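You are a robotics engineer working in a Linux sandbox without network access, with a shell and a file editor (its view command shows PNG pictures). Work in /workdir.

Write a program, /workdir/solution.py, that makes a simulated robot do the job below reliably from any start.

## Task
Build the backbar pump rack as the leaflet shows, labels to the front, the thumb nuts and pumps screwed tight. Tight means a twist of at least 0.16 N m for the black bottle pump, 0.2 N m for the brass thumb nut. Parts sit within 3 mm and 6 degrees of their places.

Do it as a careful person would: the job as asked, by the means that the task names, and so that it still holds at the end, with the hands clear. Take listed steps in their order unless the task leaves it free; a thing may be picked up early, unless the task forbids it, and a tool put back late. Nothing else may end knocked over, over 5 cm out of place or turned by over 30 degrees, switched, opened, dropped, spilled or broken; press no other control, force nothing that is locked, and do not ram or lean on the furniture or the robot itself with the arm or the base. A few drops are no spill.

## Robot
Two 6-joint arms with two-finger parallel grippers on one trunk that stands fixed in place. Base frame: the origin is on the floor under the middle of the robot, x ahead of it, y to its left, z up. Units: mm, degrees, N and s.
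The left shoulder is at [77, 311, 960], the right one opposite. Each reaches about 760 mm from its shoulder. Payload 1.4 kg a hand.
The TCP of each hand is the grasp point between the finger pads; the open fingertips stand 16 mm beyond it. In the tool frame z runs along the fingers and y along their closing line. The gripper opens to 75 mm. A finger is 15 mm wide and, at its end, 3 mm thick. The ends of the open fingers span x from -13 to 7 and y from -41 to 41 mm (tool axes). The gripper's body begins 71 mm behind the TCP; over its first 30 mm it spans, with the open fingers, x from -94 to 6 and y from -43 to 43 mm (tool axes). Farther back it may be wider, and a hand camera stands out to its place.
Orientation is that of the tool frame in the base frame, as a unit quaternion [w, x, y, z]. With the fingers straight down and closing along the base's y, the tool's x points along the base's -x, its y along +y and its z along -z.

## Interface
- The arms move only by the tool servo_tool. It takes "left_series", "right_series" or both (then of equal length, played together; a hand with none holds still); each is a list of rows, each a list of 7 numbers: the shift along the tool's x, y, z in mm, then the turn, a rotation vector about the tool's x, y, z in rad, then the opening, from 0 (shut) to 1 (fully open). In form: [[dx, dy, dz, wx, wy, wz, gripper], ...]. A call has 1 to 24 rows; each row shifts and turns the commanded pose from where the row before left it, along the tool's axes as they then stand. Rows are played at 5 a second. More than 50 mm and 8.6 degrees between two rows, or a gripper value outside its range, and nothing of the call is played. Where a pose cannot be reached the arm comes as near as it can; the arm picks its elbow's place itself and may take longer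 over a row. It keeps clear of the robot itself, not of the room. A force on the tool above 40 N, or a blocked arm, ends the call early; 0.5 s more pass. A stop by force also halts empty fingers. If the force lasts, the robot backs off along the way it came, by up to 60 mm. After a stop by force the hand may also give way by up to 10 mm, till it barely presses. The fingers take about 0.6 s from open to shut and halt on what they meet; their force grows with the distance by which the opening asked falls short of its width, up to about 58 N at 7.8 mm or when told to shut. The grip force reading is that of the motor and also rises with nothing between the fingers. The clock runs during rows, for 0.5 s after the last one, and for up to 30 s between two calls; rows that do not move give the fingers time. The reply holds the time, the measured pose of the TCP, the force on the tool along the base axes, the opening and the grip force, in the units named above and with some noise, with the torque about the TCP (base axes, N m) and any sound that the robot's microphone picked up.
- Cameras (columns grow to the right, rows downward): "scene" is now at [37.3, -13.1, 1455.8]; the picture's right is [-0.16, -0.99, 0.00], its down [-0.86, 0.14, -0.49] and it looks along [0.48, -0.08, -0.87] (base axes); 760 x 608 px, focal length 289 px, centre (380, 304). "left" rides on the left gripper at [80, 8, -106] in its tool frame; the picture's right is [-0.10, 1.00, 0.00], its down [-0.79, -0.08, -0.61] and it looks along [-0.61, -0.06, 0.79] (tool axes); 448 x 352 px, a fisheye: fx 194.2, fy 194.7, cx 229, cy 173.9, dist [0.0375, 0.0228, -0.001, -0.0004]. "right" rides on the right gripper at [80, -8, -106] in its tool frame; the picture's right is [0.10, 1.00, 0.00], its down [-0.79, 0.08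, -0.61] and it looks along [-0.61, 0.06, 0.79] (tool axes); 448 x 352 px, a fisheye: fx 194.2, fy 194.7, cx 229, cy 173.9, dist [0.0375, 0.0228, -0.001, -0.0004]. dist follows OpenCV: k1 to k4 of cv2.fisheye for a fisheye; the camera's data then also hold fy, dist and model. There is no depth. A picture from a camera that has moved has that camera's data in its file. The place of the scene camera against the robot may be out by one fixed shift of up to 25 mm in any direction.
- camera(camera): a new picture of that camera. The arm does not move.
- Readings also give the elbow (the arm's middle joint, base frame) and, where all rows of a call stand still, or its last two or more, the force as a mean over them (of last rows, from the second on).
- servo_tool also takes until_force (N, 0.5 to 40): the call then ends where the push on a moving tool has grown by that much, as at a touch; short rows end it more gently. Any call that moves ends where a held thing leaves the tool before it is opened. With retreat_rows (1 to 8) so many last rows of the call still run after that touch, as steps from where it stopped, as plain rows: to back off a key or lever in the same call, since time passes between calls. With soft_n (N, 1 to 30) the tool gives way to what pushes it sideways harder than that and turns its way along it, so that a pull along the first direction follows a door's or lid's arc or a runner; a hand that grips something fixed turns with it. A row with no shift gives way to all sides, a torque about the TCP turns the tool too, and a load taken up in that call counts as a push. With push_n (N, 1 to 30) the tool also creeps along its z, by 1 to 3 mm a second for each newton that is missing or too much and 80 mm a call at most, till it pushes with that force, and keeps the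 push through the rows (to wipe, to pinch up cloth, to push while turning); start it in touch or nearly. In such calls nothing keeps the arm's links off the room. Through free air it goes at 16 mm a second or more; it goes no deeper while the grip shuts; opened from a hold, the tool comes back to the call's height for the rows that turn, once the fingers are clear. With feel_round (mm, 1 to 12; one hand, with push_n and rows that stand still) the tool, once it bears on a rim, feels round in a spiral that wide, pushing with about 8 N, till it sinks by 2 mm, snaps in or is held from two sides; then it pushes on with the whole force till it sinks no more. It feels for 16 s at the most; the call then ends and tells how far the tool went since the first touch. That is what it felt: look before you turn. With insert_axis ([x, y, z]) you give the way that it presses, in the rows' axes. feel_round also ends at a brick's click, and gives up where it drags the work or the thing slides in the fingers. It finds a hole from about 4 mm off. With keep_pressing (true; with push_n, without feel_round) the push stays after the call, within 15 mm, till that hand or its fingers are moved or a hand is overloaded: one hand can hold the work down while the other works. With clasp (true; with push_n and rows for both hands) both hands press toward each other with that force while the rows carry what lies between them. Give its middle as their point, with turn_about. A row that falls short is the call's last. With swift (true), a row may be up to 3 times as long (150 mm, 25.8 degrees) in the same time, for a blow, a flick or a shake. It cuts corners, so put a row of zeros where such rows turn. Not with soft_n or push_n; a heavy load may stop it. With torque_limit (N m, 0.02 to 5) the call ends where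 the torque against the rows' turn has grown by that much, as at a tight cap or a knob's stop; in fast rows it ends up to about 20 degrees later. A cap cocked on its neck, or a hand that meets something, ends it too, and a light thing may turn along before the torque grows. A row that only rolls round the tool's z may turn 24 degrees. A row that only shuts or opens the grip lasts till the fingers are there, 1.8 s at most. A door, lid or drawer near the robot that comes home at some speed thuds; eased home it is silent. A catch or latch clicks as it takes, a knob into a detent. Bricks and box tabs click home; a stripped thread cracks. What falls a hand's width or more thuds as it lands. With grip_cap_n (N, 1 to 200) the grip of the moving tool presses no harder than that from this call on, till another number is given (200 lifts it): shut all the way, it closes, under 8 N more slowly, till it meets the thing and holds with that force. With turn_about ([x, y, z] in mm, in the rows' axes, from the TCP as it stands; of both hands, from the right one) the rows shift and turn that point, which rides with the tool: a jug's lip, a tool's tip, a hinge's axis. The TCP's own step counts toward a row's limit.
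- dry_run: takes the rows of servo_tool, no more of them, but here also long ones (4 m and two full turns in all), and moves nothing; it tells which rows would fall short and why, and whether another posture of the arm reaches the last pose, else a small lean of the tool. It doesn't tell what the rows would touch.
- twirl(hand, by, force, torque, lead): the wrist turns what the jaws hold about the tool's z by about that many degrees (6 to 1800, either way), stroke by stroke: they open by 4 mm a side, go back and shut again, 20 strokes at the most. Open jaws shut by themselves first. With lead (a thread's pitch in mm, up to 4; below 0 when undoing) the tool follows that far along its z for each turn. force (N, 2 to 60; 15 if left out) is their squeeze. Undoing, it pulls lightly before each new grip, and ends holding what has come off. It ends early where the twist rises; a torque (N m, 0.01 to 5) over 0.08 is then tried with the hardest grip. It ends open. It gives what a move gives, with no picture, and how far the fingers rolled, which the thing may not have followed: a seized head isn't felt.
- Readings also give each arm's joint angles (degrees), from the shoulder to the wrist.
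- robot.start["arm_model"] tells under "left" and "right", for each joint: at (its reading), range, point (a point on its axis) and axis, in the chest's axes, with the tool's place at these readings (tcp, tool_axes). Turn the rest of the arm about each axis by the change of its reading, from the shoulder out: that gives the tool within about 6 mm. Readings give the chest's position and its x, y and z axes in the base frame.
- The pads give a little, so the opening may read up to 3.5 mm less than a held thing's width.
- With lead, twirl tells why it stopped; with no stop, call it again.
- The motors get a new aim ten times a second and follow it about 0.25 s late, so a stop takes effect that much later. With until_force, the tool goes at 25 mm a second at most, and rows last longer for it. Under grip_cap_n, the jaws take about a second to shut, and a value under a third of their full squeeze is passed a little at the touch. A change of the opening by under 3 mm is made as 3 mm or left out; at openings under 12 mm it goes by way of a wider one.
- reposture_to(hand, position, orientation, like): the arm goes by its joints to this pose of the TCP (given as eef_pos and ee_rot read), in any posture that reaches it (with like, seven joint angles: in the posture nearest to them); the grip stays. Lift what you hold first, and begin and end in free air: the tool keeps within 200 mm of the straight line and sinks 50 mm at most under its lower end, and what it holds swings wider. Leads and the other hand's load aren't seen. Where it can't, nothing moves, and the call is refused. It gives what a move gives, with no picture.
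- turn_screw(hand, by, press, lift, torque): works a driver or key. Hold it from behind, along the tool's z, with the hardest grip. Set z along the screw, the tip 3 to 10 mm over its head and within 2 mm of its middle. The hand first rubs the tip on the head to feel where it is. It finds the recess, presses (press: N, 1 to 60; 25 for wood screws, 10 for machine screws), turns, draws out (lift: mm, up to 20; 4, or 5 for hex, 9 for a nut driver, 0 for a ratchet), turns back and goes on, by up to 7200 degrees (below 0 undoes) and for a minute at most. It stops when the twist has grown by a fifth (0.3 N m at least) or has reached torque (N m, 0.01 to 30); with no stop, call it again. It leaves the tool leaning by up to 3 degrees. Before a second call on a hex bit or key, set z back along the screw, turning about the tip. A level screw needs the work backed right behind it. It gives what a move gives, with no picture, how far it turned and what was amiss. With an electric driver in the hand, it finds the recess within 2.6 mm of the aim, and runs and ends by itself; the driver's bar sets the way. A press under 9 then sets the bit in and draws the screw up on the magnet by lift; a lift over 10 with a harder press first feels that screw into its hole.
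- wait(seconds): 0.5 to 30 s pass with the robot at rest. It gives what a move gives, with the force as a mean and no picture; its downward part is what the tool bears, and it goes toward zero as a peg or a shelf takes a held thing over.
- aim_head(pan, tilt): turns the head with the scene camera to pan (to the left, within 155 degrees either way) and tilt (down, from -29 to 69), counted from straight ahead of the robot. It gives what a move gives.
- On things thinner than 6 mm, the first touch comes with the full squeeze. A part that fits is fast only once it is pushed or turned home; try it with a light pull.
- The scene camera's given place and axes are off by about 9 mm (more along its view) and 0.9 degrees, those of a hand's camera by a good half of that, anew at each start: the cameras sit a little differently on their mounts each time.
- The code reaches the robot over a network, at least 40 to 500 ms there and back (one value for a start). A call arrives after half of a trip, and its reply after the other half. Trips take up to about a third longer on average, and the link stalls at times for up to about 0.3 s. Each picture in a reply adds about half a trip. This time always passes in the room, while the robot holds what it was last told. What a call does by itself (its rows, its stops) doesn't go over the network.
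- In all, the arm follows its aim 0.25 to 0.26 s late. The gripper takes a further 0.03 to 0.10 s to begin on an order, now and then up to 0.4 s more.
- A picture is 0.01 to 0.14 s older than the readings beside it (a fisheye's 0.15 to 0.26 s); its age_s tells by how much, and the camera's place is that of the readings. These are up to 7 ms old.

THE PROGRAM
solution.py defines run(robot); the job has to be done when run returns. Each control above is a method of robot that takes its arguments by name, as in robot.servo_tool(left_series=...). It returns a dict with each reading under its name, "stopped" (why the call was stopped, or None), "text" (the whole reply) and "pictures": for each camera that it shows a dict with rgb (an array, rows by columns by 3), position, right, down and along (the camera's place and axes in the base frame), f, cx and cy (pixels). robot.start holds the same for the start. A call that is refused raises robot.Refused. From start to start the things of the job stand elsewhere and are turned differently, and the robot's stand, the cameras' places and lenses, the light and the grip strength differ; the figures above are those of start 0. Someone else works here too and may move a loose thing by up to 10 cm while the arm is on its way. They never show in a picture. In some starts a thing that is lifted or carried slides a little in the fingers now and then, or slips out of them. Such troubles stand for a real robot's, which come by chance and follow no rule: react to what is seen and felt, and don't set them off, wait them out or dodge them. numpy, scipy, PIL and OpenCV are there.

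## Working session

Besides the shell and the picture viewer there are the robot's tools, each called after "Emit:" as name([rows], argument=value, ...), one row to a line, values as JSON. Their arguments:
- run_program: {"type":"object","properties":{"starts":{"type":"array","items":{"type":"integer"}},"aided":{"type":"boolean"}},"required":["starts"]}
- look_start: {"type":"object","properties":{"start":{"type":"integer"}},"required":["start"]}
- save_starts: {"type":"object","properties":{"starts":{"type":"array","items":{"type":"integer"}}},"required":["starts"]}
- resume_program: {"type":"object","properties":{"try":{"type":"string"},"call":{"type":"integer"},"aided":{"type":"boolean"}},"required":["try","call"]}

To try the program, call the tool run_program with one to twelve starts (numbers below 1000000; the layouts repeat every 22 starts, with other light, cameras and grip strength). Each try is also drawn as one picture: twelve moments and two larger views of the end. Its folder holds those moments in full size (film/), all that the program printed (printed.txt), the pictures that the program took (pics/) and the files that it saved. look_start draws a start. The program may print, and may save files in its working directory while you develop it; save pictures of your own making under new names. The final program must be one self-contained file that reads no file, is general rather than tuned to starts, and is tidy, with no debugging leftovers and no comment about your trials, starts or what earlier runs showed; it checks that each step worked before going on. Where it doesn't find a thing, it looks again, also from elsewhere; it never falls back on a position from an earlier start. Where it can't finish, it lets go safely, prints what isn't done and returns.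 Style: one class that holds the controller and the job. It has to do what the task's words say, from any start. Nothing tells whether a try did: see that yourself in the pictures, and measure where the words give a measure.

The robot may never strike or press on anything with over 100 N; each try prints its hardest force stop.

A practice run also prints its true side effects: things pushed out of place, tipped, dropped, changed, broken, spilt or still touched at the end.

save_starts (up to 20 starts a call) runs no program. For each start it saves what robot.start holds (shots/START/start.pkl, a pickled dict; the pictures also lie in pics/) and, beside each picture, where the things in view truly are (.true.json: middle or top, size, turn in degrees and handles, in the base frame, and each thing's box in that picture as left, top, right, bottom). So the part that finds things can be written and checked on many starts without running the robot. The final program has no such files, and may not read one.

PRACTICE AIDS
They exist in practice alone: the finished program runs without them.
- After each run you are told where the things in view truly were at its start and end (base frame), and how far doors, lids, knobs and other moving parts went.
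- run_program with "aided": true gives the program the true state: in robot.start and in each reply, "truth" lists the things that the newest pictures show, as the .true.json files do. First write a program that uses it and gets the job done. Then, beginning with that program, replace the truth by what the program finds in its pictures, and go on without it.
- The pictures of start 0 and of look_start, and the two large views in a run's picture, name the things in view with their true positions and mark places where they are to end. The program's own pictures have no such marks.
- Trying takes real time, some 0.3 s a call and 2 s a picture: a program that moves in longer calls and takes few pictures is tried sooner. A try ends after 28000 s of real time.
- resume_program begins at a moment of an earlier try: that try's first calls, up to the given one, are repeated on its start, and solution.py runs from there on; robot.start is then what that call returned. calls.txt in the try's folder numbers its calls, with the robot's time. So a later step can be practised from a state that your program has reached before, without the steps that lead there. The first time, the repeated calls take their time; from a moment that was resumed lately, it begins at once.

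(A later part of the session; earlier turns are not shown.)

```bash
cd /workdir; sed -n 52,92p runs/037_start2/log.txt | cut -c1-200; echo; sed -n 57,100p runs/037_start3/log.txt | cut -c1-200
```

```text
73 151 plan pump 3 left [ 5.32  8.14 35.75 54.81] -22.71 55.0 32.0
75 157 match pump 3 1 [0.65] 84.5 [-1.53  0.37  0.23  0.01  0.01 -0.08] [1.03 0.2  0.53]
75 157 match pump 3 1 [0.64] 84.47 [-0.21  0.01  0.11  0.01  0.01 -0.  ] [0.76 0.18 0.38]
77 161 match pump 3 1 [0.58] 68.3 [ 0.91 -0.71  0.04  0.   -0.    0.34] [0.18 0.4  0.47]
77 161 match pump 3 2 [0.6] 150.13 [-0.16  0.44 -0.08  0.01  0.   -0.22] [0.32 0.29 0.3 ]
79 167 match pump 3 1 [0.71] 83.54 [ 0.19 -0.21  0.1  -0.    0.   -0.4 ] [0.39 0.4  0.46]
79 167 match pump 3 3 [0.64] 235.35 [-0.1   0.13 -0.07  0.01  0.    0.09] [0.27 0.24 0.26]
83 176 match pump 3 3 [0.63] 223.19 [-0.06 -0.26  0.3   0.01 -0.    0.46] [0.25 0.23 0.22]
83 176   settle 0 11.87 [ 3.66  0.46  0.    0.32 -2.26  0.33] [ 0.    0.    0.   -1.47  0.    0.  ]
84 178   settle 1 16.5 [-0.66  0.2   0.    0.16 -1.36  0.38] [ 0.  0.  0.  0.  0. -0.]
84 178   settle 0 16.5 [ -4.68  -0.44 -16.5   -0.25   1.28   0.37] [ 0.    2.52  0.    0.33  0.   -0.43]
85 180   settle 1 -0.3 [ 0.45  0.45  0.3  -0.06 -1.45  0.75] [ 0.  0.  0.  0.  0. -0.]
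86 182 closed 30.4 41.9
88 185 in hand pump 3 0.66 64.28 [ 0.19 -0.18  0.48  0.14 -2.06 -0.36] [0.38 0.18 0.19 0.44 0.99 1.24] 30.4
90 191 in hand pump 3 0.59 57.38 [ 0.17 -0.21  0.4   0.29 -1.28 -0.11] [0.37 0.19 0.2  0.44 1.02 1.27] 30.4
90 191 match rack 1 [0.61 0.73] 78.97 [ 1.22  1.71  0.02 -0.02  0.02  0.35] [0.71 0.5  0.48]
90 191 match green bottle 1 [0.7] 48.56 [ 0.04 -0.03  0.02 -0.   -0.   -0.01] [0.4  0.36 0.19]
   ERR pump 3 [ 1.  -0.2  0.3] tilt 2 0.6 az -22 rack [524.0, 15.0, 801.0] -90.0
93 197   settle 0 12.8 [  0.73  -0.81   0.    -0.84  -0.98 -30.  ] [ -6.26  -3.46   8.21  -9.22 -27.93 -21.15]
96 202   settle 1 28.34 [ 6.64  4.81  0.    2.22  3.48 -0.82] [-1.06  3.85 -6.24  7.83 -1.49 -0.83]
102 209 TROUBLE something holds the left arm up
MARK trouble 2 0 call 102
105 214 in hand pump 3 0.62 62.45 [ 0.15 -0.14  0.87  0.06 -2.85 -0.25] [0.38 0.18 0.19 0.44 1.   0.91] 30.4
105 214 match rack 1 [0.7  0.28] 53.09 [-1.69 -2.25 -0.14  0.06 -0.04 -0.48] [0.77 0.5  0.49]
105 214 match green bottle 1 [0.29] 19.3 [-0.1  -0.05 -0.01  0.01 -0.02 -0.01] [0.46 0.39 0.19]
   ERR pump 3 [-0.3  1.  -0.7] tilt 3 2.2 az -22 rack [524.0, 15.0, 801.0] -90.0
108 220   settle 0 12.35 [  0.74  -0.26  -0.    -0.46  -0.77 -30.03] [ -6.59  -3.24   7.61  -8.56 -28.8  -20.54]
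109 224   settle 1 19.89 [ 8.43 -1.62  0.    1.37  3.2  -1.29] [-0.81  3.78 -6.9   7.02 -1.94 -0.45]
110 226   settle 2 7.89 [ 2.38 -0.48  0.    0.49  0.28 -0.24] [ 0.    0.    0.   -0.71  0.   -0.9 ]
111 228   settle 3 9.74 [ 0.14 -0.04  0.    0.27  1.27  0.25] [0. 0. 0. 0. 0. 0.]
112 228 in hand pump 3 0.56 55.72 [ 0.09 -0.17  0.71  0.14 -2.39 -0.27] [0.37 0.2  0.19 0.46 0.99 0.91] 30.4
112 228 match rack 1 [0.86 0.02] 79.32 [-0.9  -0.65  0.45 -0.04  0.    0.02] [0.46 0.42 0.3 ]
112 228 match green bottle 1 [0.02] 2.74 [ 0.03  0.    0.   -0.    0.01  0.  ] [0.5  0.56 0.19]
   ERR pump 3 [-0.   1.  -0.1] tilt 2 2.4 az -54 rack [524.0, 15.0, 801.0] -90.0
112 228   settle 0 9.31 [-0.98 -0.34  0.    0.69  1.47  0.33] [0.   0.   0.   0.13 0.   0.88]
113 230   settle 1 7.56 [ 1.34 -1.05  0.    0.69  0.45 -0.05] [ 0.    0.    0.   -0.63  0.    0.21]
114 232   settle 2 10.04 [-0.58  0.16  0.    1.01  0.9  -0.07] [0. 0. 0. 0. 0. 0.]
115 234 touched 0 [-0.7  0. ] 0.62 [-0.74 -0.21 -3.9 ] [ 0.06  0.94 -0.34 -0.16  0.04 -0.01]
115 234 TROUBLE the left arm can't reach that far
MARK trouble 2 1 call 115
118 244 in hand pump 3 0.6 58.42 [ 0.13 -0.17  0.78  0.08 -2.18 -0.72] [0.38 0.19 0.19 0.46 1.01 1.28] 30.4

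80 188 plan pump 3 left [ 5.79  8.83 25.08 50.45] -7.79 55.0 32.0
82 194 match pump 3 1 [0.66] 85.73 [-1.26  0.07  0.07 -0.01  0.    0.51] [1.09 0.22 0.51]
82 194 match pump 3 1 [0.66] 85.75 [-0.13  0.02  0.06 -0.01  0.    0.05] [0.8  0.2  0.37]
84 200 match pump 3 1 [0.6] 68.5 [ 1.82 -0.76  0.15  0.    0.    0.1 ] [0.19 0.42 0.47]
84 200 match pump 3 2 [0.62] 151.39 [-0.2   0.31 -0.3   0.    0.   -0.19] [0.34 0.3  0.3 ]
86 205 match pump 3 1 [0.6] 79.06 [-1.83 -0.95 -0.2   0.   -0.    0.21] [0.66 0.56 0.4 ]
86 205 match pump 3 3 [0.62] 233.92 [ 1.48  0.86 -0.25  0.01  0.01 -0.18] [0.29 0.24 0.24]
89 214 match pump 3 3 [0.6] 213.83 [ 0.05 -0.07  0.07  0.01  0.01 -0.27] [0.27 0.23 0.21]
89 214   settle 0 11.96 [ 3.37 -0.92  0.    0.06 -2.1  -0.22] [ 0.    0.    0.   -1.46 -0.37  0.  ]
90 217   settle 1 18.81 [-1.89  0.24  0.    0.27 -0.96  0.18] [ 0.    0.    0.    0.84  0.   -0.43]
91 219   settle 2 15.86 [ 0.38  0.04  0.   -0.06 -1.38  0.43] [ 0.  0.  0. -0.  0.  0.]
91 219   settle 0 15.86 [ -3.47  -0.21 -15.86  -0.21   1.16   0.42] [0.   2.51 0.   0.   0.   0.  ]
92 221   settle 1 -0.67 [ 0.53  0.03  0.67 -0.06 -1.42  0.44] [ 0.  0.  0. -0.  0.  0.]
93 223 closed 30.8 44.6
95 227 in hand pump 3 0.66 66.23 [ 0.11 -0.16  0.44  0.02 -1.16  0.05] [0.37 0.19 0.19 0.44 0.89 0.76] 30.8
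98 235 in hand pump 3 0.74 74.58 [ 0.14 -0.19  0.36  0.09 -1.41 -0.02] [0.37 0.19 0.17 0.44 0.83 0.75] 30.8
98 235 match rack 1 [0.51 0.61] 66.76 [ 0.89  2.25 -0.08 -0.02  0.02  0.34] [0.74 0.48 0.48]
98 235 match green bottle 1 [0.76] 53.25 [ 0.71 -0.01  0.1  -0.02  0.18  0.11] [0.42 0.34 0.19]
   ERR pump 3 [ 3.1 -1.5  1.4] tilt 1 0.3 az -8 rack [524.0, 15.0, 801.0] -90.0
101 242   settle 0 13.11 [  0.49  -0.97   0.    -0.93  -1.24 -20.01] [ -3.5   -5.61  12.46 -13.48 -16.87 -15.78]
107 252 TROUBLE something holds the left arm up
MARK trouble 2 0 call 107
110 256 in hand pump 3 0.24 23.77 [-0.   -0.23  0.08  0.23 -0.05 -0.33] [0.39 0.25 0.28 0.51 1.58 1.23] 30.6
110 256 in hand pump 3 0.56 62.51 [ -0.05  -0.21   0.3    0.73 -22.82   2.44] [0.95 0.22 0.18 0.51 1.01 0.97] 30.6
110 256 TROUBLE the pump 3 has slid in the fingers
MARK trouble 2 1 call 110
114 266 in hand pump 3 0.6 64.07 [ 0.   -0.05  0.34 -0.33 -2.63  0.72] [0.36 0.17 0.24 0.38 0.72 0.78] 30.6
114 266   settle 0 17.57 [  0.15  -0.27   0.    -0.75  -5.33 -20.62] [-13.05   6.45   1.18  -8.53 -30.93  -7.85]
115 270   settle 1 9.0 [14.28 -1.09  0.    0.12  0.55 -2.22] [ 0.99  3.93 -3.38  0.    0.    0.  ]
116 272   settle 2 6.68 [ 0.33 -2.61  0.    0.26  0.05 -1.71] [ 0.48  0.    0.    0.    0.   -0.58]
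117 274   settle 3 7.08 [-0.27  0.5   0.   -0.09  0.28 -1.2 ] [ 0.  0.  0.  0.  0. -0.]
118 276 lowered [ 0.23  0.95 93.78 -0.12 -0.46  0.14] [ 0.54 -0.85  0.27 -0.08  0.75  0.33]
119 278 lowered [-0.13  0.92 83.35 -0.    0.26  0.2 ] [ 0.24  0.42  0.43 -0.67  0.32 -0.45]
120 280 lowered [-0.03  0.15 71.75  0.11  0.5   0.03] [-0.08  0.21  0.57 -0.87 -0.78 -0.33]
121 282 lowered [-0.73 -0.62 59.78 -0.01  0.54 -0.28] [-0.09  0.23  0.49 -0.87 -0.21  0.36]
122 284 lowered [-1.87  0.01 48.52 -0.17  0.79  0.09] [ 0.11  0.94  0.5  -1.79  0.63  0.44]
123 286 lowered [-2.3  -0.25 37.89 -0.05  0.5   0.24] [-0.15  0.84  0.32 -1.22 -0.32  0.04]
124 288 lowered [-1.95 -0.71 26.87 -0.05  0.59 -0.  ] [-0.36  0.72  0.52 -1.41 -0.64 -0.23]
125 290 lowered [-0.79  0.64 19.58  0.01 -0.29  0.03] [-0.05  0.85  0.42 -0.56 -0.29 -0.18]
126 292 lowered [ 0.52  0.87 12.14  0.13 -0.43 -0.  ] [ 0.14  0.51 -0.43 -0.17  0.06 -0.15]
127 294 lowered [ 2.79  0.35  3.83  0.08  0.04 -0.11] [ 0.2   0.9  -0.2  -1.58  0.24  0.34]
127 294 TROUBLE the left arm can't reach that far
MARK trouble 2 2 call 127
130 301 in hand pump 3 0.62 64.92 [ 0.02 -0.    0.3  -0.28 -2.48  0.66] [0.35 0.17 0.26 0.4  0.74 0.75] 30.4
```

```bash
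cd /workdir; sed -n 72,102p runs/037_start0/log.txt | cut -c1-220; cat tools/tr2.py; cat tools/load.py; cat tools/o1.py
```

```text
102 200 plan pump 3 left [ 2.71  8.6  21.26 46.66] -15.8 70.0 32.0
105 210 match pump 3 1 [0.65] 84.08 [ 0.25 -0.37  0.72  0.    0.01  0.65] [1.02 0.19 0.52]
105 210 match pump 3 1 [0.65] 84.91 [-0.3   0.03  0.19 -0.    0.    0.09] [0.76 0.18 0.38]
107 213 match pump 3 1 [0.58] 67.91 [-0.35  0.47  0.01  0.    0.01 -0.1 ] [0.39 0.44 0.46]
107 213 match pump 3 2 [0.62] 153.5 [ 0.07 -0.28  0.05  0.    0.02  0.13] [0.43 0.3  0.32]
109 218 match pump 3 1 [0.56] 71.14 [-0.82  0.18  0.4  -0.01  0.   -0.78] [1.04 0.22 0.2 ]
109 218 match pump 3 3 [0.58] 218.97 [ 0.43 -0.03 -0.06 -0.01  0.02  0.27] [0.39 0.23 0.24]
112 223 match pump 3 3 [0.54] 192.79 [-0.19  0.25  0.13 -0.    0.01  0.22] [0.36 0.23 0.2 ]
112 223   settle 0 12.05 [ 3.07  0.07  0.    0.16 -1.83  0.07] [ 0.    1.42  0.   -2.16  0.   -0.27]
113 225   settle 1 5.89 [ 0.1   0.45  0.    0.05 -0.86  0.28] [ 0.  0.  0.  0.  0. -0.]
113 225   settle 0 5.89 [-1.31  0.52 -5.89  0.08 -0.04  0.28] [ 0.    0.82  0.    0.    0.   -0.56]
114 227   settle 1 -0.56 [-0.64  0.07  0.56 -0.65 -0.47  0.62] [-0.  0.  0.  0. -0.  0.]
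115 228 closed 30.4 40.3
117 232 in hand pump 3 0.54 60.2 [ 0.09 -0.14  0.62 -0.19  0.    0.26] [0.37 0.18 0.17 0.4  0.72 0.8 ] 30.4
120 239 in hand pump 3 0.55 62.03 [ 0.07 -0.15  0.71  0.05  0.4  -0.09] [0.37 0.19 0.18 0.42 0.72 0.79] 30.4
120 239 match rack 1 [0.13 0.  ] 0.78 [-0.11 -0.05 -0.02  0.   -0.   -0.03] [1.02 1.1  0.59]
120 239 match rack 1 [0.38 0.  ] 4.59 [ 2.36  1.86  0.25 -0.03  0.01  0.67] [3.37 2.27 1.73]
121 239 in hand pump 3 0.55 62.61 [ 0.08 -0.13  0.72  0.03  0.43 -0.15] [0.37 0.19 0.18 0.41 0.72 0.79] 30.4
121 239 match rack 1 [0.13 0.  ] 0.77 [-0.05 -0.04 -0.01  0.   -0.   -0.02] [1.03 1.1  0.59]
121 239 match rack 1 [0.47 0.  ] 2.79 [ 2.19  2.05  0.14 -0.02  0.01  0.63] [3.35 2.27 1.72]
121 239 TROUBLE the rack is not where it was
MARK trouble 2 0 call 121
124 241 in hand pump 3 0.56 62.85 [ 0.08 -0.1   0.75 -0.03  0.52 -0.14] [0.37 0.19 0.18 0.41 0.72 0.78] 30.4
124 241 match rack 1 [0.28 0.  ] 3.31 [ 0.19 -0.04  0.07 -0.    0.    0.04] [0.97 0.78 0.52]
124 241 match rack 1 [0.59 0.  ] 7.09 [ 2.01  0.76  0.33 -0.02  0.01  0.5 ] [3.31 2.17 1.71]
125 241 in hand pump 3 0.57 64.14 [ 0.08 -0.12  0.74  0.04  0.47 -0.13] [0.37 0.19 0.18 0.41 0.71 0.79] 30.4
125 241 match rack 1 [0.4 0. ] 4.77 [ 0.29  0.04  0.08 -0.01  0.    0.07] [0.95 0.77 0.52]
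125 241 match rack 1 [0.61 0.  ] 7.38 [ 2.06  0.71  0.33 -0.02  0.01  0.51] [3.31 2.17 1.7 ]
125 241 TROUBLE the rack is not where it was
MARK trouble 2 1 call 125
129 249 in hand pump 3 0.55 61.84 [ 0.09 -0.16  0.65 -0.19  0.06  0.28] [0.37 0.18 0.17 0.4  0.7  0.81] 30.4
"""tr2.py RUN:call ... refit the view from the state of the mark before it (held part from the next mark if need be), big overlay"""
from o1 import *
ims=[];lab=[];cache={}
for a in sys.argv[1:]:
    run,call,*r=a.split(':');call=int(call)
    if run not in cache: cache={run:load(run)}
    L=cache[run];m=max((k for k in L['marks'] if L['marks'][k][0]<=call),key=lambda k:L['marks'][k][0]);d=dev(L,m)
    v=[v for v in L['views'] if v.call<=call][-1];d.say=lambda *w:print(*w)
    for _ in range(3): d.match(d.built,[v],(1.2,1.2,.6,.12,.12,.4),(5,5,2,.3,.3,1.6))
    P=[d.parts[n] for n in d.built];k=2.6
    im=cv2.resize(gamma(v.rgb,.8),None,fx=k,fy=k,interpolation=cv2.INTER_CUBIC)
    for p in P:
        for q in contour(p,v,P+[TABLE])[2]: cv2.circle(im,tuple(((q*k+(k-1)/2)*16).round().astype(int).tolist()),20,(255,0,0),-1,cv2.LINE_AA,4)
    ims.append(im[::-1,::-1].copy());lab.append(f'{run}:{v.call}')
sheet(ims,1,labels=lab)
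import pickle,glob,sys
from lib import *
np.set_printoptions(precision=2,suppress=True,linewidth=170)
def load(run):
    if not run.startswith('/'): run=(glob.glob(f'/workdir/runs/{run}') or sorted(glob.glob(f'/workdir/runs/{run}*')))[-1]
    L=pickle.load(open(run+'/log.pkl','rb'));V=[]
    for d in L['views']:
        v=View.__new__(View);v.__dict__.update(d);v.rgb=cv2.imdecode(d['rgb'],1);v.layers={};V.append(v)
    L['views']=V;return L
from show import *
exec(open('devmix.py').read())
def dev(L,mark=None):
    d=Dev.__new__(Dev);d.friction={h:Friction() for h in SIDE};d.setstate(L['marks'][mark][1] if mark else L['state']);return d
def over(v,parts,at,span=80,size=450,g=.7,draw=True):
    im,pj=pin(v,at,size=size,span=span);im=gamma(im,g)
    if draw:
      for p in parts:
        i,P,*_=contour(p,v,parts);dots(im,pj,P,(255,0,0),1.2)
    return im
```

```bash
cd /workdir; ls runs/037_start0/pics | sed -n 1,200p | grep png | tr '\n' ' '; cat tools/show.py
```

```text
000_left.png 000_right.png 000_scene.png 006_scene.png 008_left.png 011_left.png 013_left.png 016_left.png 018_left.png 021_left.png 023_left.png 026_left.png 028_left.png 032_right.png 034_right.png 037_right.png 040_right.png 042_right.png 045_right.png 047_right.png 050_right.png 052_right.png 057_left.png 059_left.png 064_left.png 070_left.png 074_left.png 091_right.png 094_right.png 097_right.png 101_right.png 108_right.png 110_right.png 113_right.png 124_right.png 128_left.png 130_left.png 133_left.png 136_left.png 142_left.png 145_left.png 146_left.png 149_left.png 150_left.png 155_left.png 178_left.png 180_left.png 182_left.png 185_left.png 187_left.png 189_left.png 191_left.png 193_left.png 195_left.png 199_right.png 201_right.png 203_right.png 205_right.png 207_right.png 210_right.png 212_right.png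 214_right.png 216_right.png 220_left.png 222_left.png 224_left.png 227_left.png 232_left.png 235_left.png 236_left.png 239_left.png 240_left.png 244_left.png 267_left.png 269_left.png 271_left.png 273_left.png 276_left.png 278_left.png 280_left.png 282_left.png 284_left.png 287_right.png 289_right.png 291_right.png 294_right.png 296_right.png 298_right.png 300_right.png 302_right.png 304_right.png 309_right.png 311_right.png 314_right.png 322_right.png 325_right.png 331_right.png 346_right.png 358_right.png 371_right.png from load import *
def pin(v,at,up=(0,0,1),size=600,span=200,aspect=1.):
    """virtual pinhole view aimed at a world point; returns image and projector"""
    z=unit(np.array(at,float)-v.pose[:3,3]);x=unit(np.cross(z,up));y=np.cross(z,x);R=np.c_[x,y,z]
    f=size/span*np.linalg.norm(np.array(at)-v.pose[:3,3]);W=int(size*aspect)
    r,c=np.indices((size,W));d=np.dstack([(c-W/2)/f,(r-size/2)/f,np.ones((size,W))])@R.T
    uv=v.project(d+v.pose[:3,3]).astype(np.float32)
    im=cv2.remap(v.rgb,uv[...,0],uv[...,1],cv2.INTER_CUBIC)
    def pj(P):
        L=(np.asarray(P,float)-v.pose[:3,3])@R;return L[...,:2]/np.maximum(L[...,2:],1)*f+[W/2,size/2]
    return im,pj
def lines(im,pj,Ls,col=(255,0,0),t=1):
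    for L in Ls: cv2.polylines(im,[(pj(L)*16).round().astype(np.int32)],False,col,t,cv2.LINE_AA,4)
def dots(im,pj,P,col=(255,0,0),r=1):
    for p in pj(P): cv2.circle(im,tuple((p*16).round().astype(int).tolist()),int(16*r),col,-1,cv2.LINE_AA,4)
def boxl(lo,hi,T=np.eye(4)):
    C=np.array(list(itertools.product(*zip(lo,hi))),float)
    return [apply(T,C[[i,j]]) for i in range(8) for j in range(i) if bin(i^j).count('1')==1]
def circ(c,r,T=np.eye(4)):
    a=np.linspace(0,2*np.pi,40);return [apply(T,np.array(c)+r*np.c_[np.cos(a),np.sin(a),0*a])]
def sheet(ims,cols,fn='/workdir/v/a.png',labels=None):
    h=max(i.shape[0] for i in ims);w=max(i.shape[1] for i in ims);W=np.zeros((-(-len(ims)//cols)*h,cols*w,3),np.uint8)
    for k,i in enumerate(ims):
        W[k//cols*h:k//cols*h+i.shape[0],k%cols*w:k%cols*w+i.shape[1]]=i
        cv2.putText(W,str(labels[k] if labels is not None else k),(k%cols*w+4,k//cols*h+14),0,.5,(255,255,0))
    cv2.imwrite(fn,W[...,::-1])
def gamma(im,g=.55): return (255*(im/255.)**g).astype(np.uint8)
def ortho(V,F,ar,br,scale=4,axes=(0,1,2),level=0,mind=.35,maxd=330,top=8):
    """plane of frame F: picture's up = axes[0], left = axes[1]"""
    a=np.arange(ar[1],ar[0],-1/scale);b=np.arange(br[1],br[0],-1/scale)
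    P=np.zeros((len(a),len(b),3));P[...,axes[0]]=a[:,None];P[...,axes[1]]=b[None];P[...,axes[2]]=level
    P=apply(F,P.reshape(-1,3)).reshape(P.shape);S=[];Q=[]
    for v in V:
        d=v.pose[:3,3]-P;dist=np.linalg.norm(d,axis=-1);c=np.abs(d@F[:3,axes[2]])/dist
        uv=v.project(P).astype(np.float32);ok=v.inside(uv)&(c>mind)&(dist<maxd)&(uv[...,1]<140+np.abs(np.abs(uv[...,0]-228)-50)*.6)
        if ok.mean()<.05: continue
        S.append(cv2.remap(v.rgb,uv[...,0],uv[...,1],cv2.INTER_CUBIC));Q.append(np.where(ok,(c/dist)**3*1e6,0))
    S=np.array(S,np.float32);Q=np.array(Q,np.float32)
    im=((S*Q[...,None]).sum(0)/(Q.sum(0)[...,None]+1e-9)).clip(0,255).astype(np.uint8)
    for k in range(int(np.ceil(ar[0]/10))*10,int(ar[1]),10):
        r=int((ar[1]-k)*scale);im[r,::6]=(255,0,0);cv2.putText(im,str(k),(0,r+3),0,.33,(255,0,255))
    for k in range(int(np.ceil(br[0]/10))*10,int(br[1]),10):
        c=int((br[1]-k)*scale);im[::6,c]=(255,0,0);cv2.putText(im,str(k),(c-10,im.shape[0]-3),0,.3,(255,0,255))
    return im
```

```bash
cd /workdir; rm -f v/a.png; python3 -c "
import cv2,numpy as np
I=[cv2.imread('runs/037_start0/pics/%s.png'%n)[::-1,::-1] for n in ('142_left','145_left','149_left','235_left')]
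cv2.imwrite('v/a.png',cv2.resize(np.vstack([np.hstack(I[:2]),np.hstack(I[2:])]),None,fx=1.4,fy=1.4))"; ls v/a.png
```

```text
v/a.png
```

View /workdir/v/a.png

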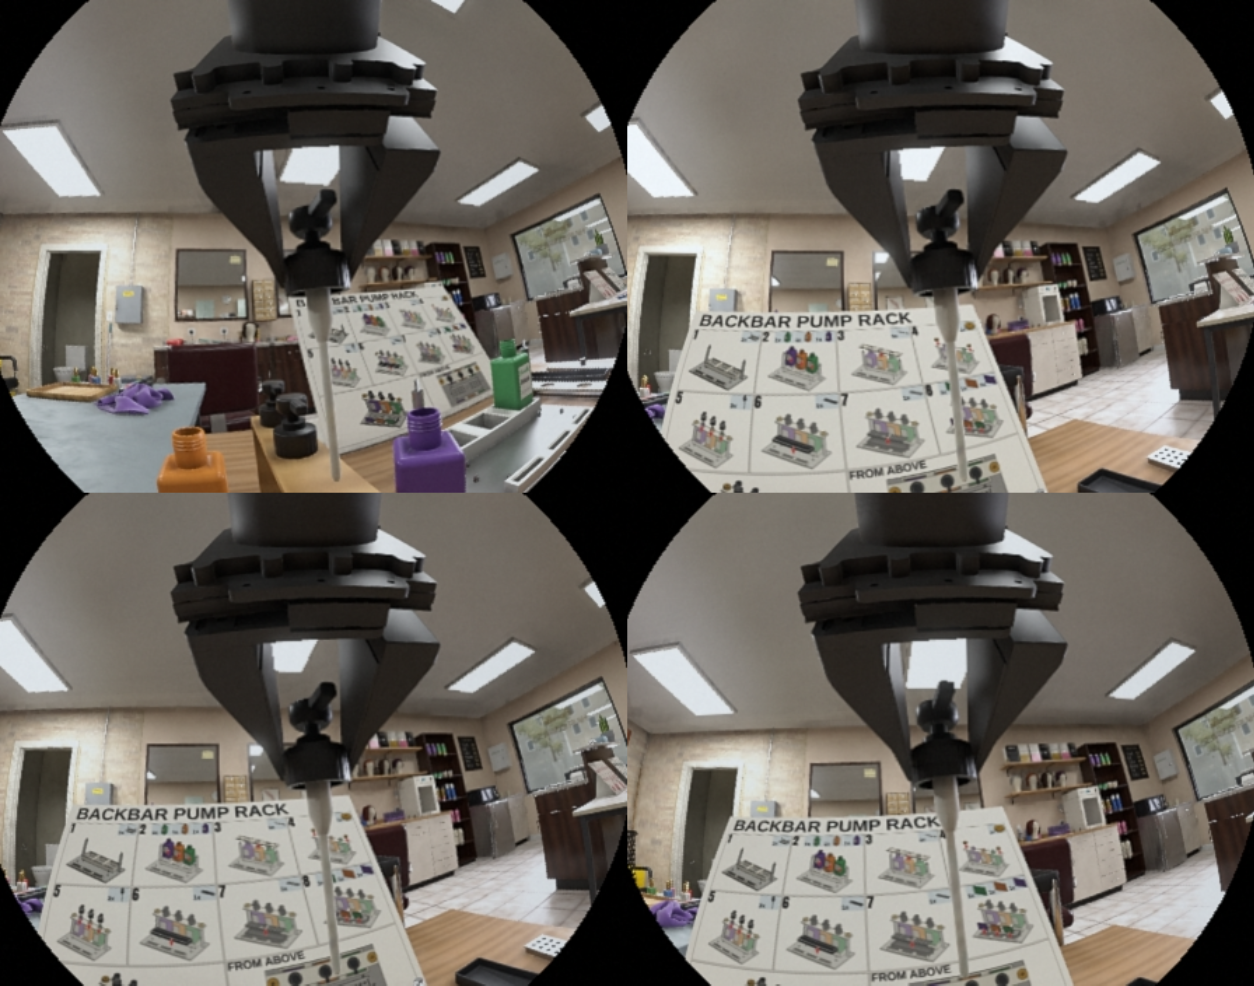

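```bash
cd /workdir; for r in 027 029 030 031 032 033 034 035 036; do for d in runs/${r}_*; do n=$(grep -c -E "^[0-9]+ [0-9]+ closed" $d/log.txt); t=$(grep -E "TROUBLE" $d/log.txt | sed -E 's/^[0-9]+ [0-9]+ TROUBLE //' | cut -c1-48 | head -4 | tr '\n' '|'); echo "$(basename $d) $n $t"; done; done 2>/dev/null | cut -c1-230
```

```text
027_start1 6 
027_start18 5 
027_start2 4 TROUBLE the purple bottle is not in the fingers |TROUBLE the green bottle doesn't go in ['<569 -5|TROUBLE the pump 3 is not in the fingers as it w|
027_start3 6 TROUBLE the green bottle is not in the fingers a|TROUBLE the keeper is not in the fingers as it w|TROUBLE the left arm can't reach that far ['<562|TROUBLE the fingers missed the nut 1 ['<562 140 |
027_start4 5 
027_start7 3 TROUBLE the pan is not where it was ['<617 -223 |TROUBLE the pan is not where it was ['<617 -223 |
029_start1 0 
029_start2 0 
030_start1 0 
031_start1 0 
031_start2 0 
031_start5 0 
032_start0 6 the orange bottle doesn't go in|the orange tag is not in sight|
032_start1 4 
032_start2 5 the keeper doesn't go in|
032_start3 4 the keeper doesn't sit in its place|the nut 1 is not where it was|the nut 1 is not where it was|the nut 1 is not where it was|
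032_start5 3 
032_start7 5 
033_start13  
034_start0 8 the orange bottle doesn't go in|the nut 1 is not on its thread|something holds the right arm up|the right arm can't reach that far|
034_start1 10 the fingers missed the pump 3|the rack is not where it was|the left arm can't reach that far|the left arm can't reach that far|
034_start10 9 the purple bottle doesn't go in|something holds the left arm up|something holds the right arm up|something holds the right arm up|
034_start12 8 the pump 2 is not on its thread|the rack is not where it was|the rack is not where it was|the pump 2 is not on its thread|
034_start13 9 the purple bottle doesn't go in|the nut 2 is not where it was|something holds the left arm up|the pump 3 is not on its thread|
034_start16 8 the green bottle doesn't go in|the nut 2 doesn't go in|something holds the left arm up|the nut 1 is not on its thread|
034_start18 4 the nut 1 is not where it was|the nut 1 is not where it was|the nut 1 is not where it was|the nut 1 is not where it was|
034_start2 11 the rack is not where it was|the pump 3 is not on its thread|the rack is not where it was|something holds the left arm up|
034_start21 7 the orange bottle doesn't sit in its place|something holds the right arm up|the right arm can't reach that far|the right arm can't reach that far|
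034_start4 10 the pump 1 is not on its thread|the rack is not where it was|the rack is not where it was|the rack is not where it was|
034_start7 10 the orange bottle doesn't go in|the nut 2 is not where it was|the nut 2 is not on its thread|the nut 2 is not on its thread|
034_start9 9 the orange bottle is not in the fingers as it wa|the orange bottle doesn't sit in its place|the orange bottle is not where it was|the orange bottle is not where it was|
035_start18  
036_start22 15 
036_start23 15 the right arm stopped in row 5 (right hand): the|
036_start25 0 
036_start27 15 
036_start29 14 
036_start32 10 the left arm stopped in row 7 (left hand): the h|the purple bottle is not where it was|the purple bottle is not where it was|the purple bottle is not where it was|
036_start34 14 the nut 2 doesn't go in|
036_start35 13 the right arm stopped in row 11 (right hand): th|the nut 2 is not where it was|the nut 2 has slid in the fingers|the nut 2 is not where it was|
036_start37 14 the purple tag is not where it was|the purple tag is not where it was|the purple tag is not where it was|
036_start39 14 the nut 1 doesn't go in|the grate is not where it was|
036_start40 15 
036_start41 14 the left arm stopped in row 17 (left hand): the |the purple bottle is not where it was|the purple bottle is not where it was|the purple bottle is not where it was|
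```

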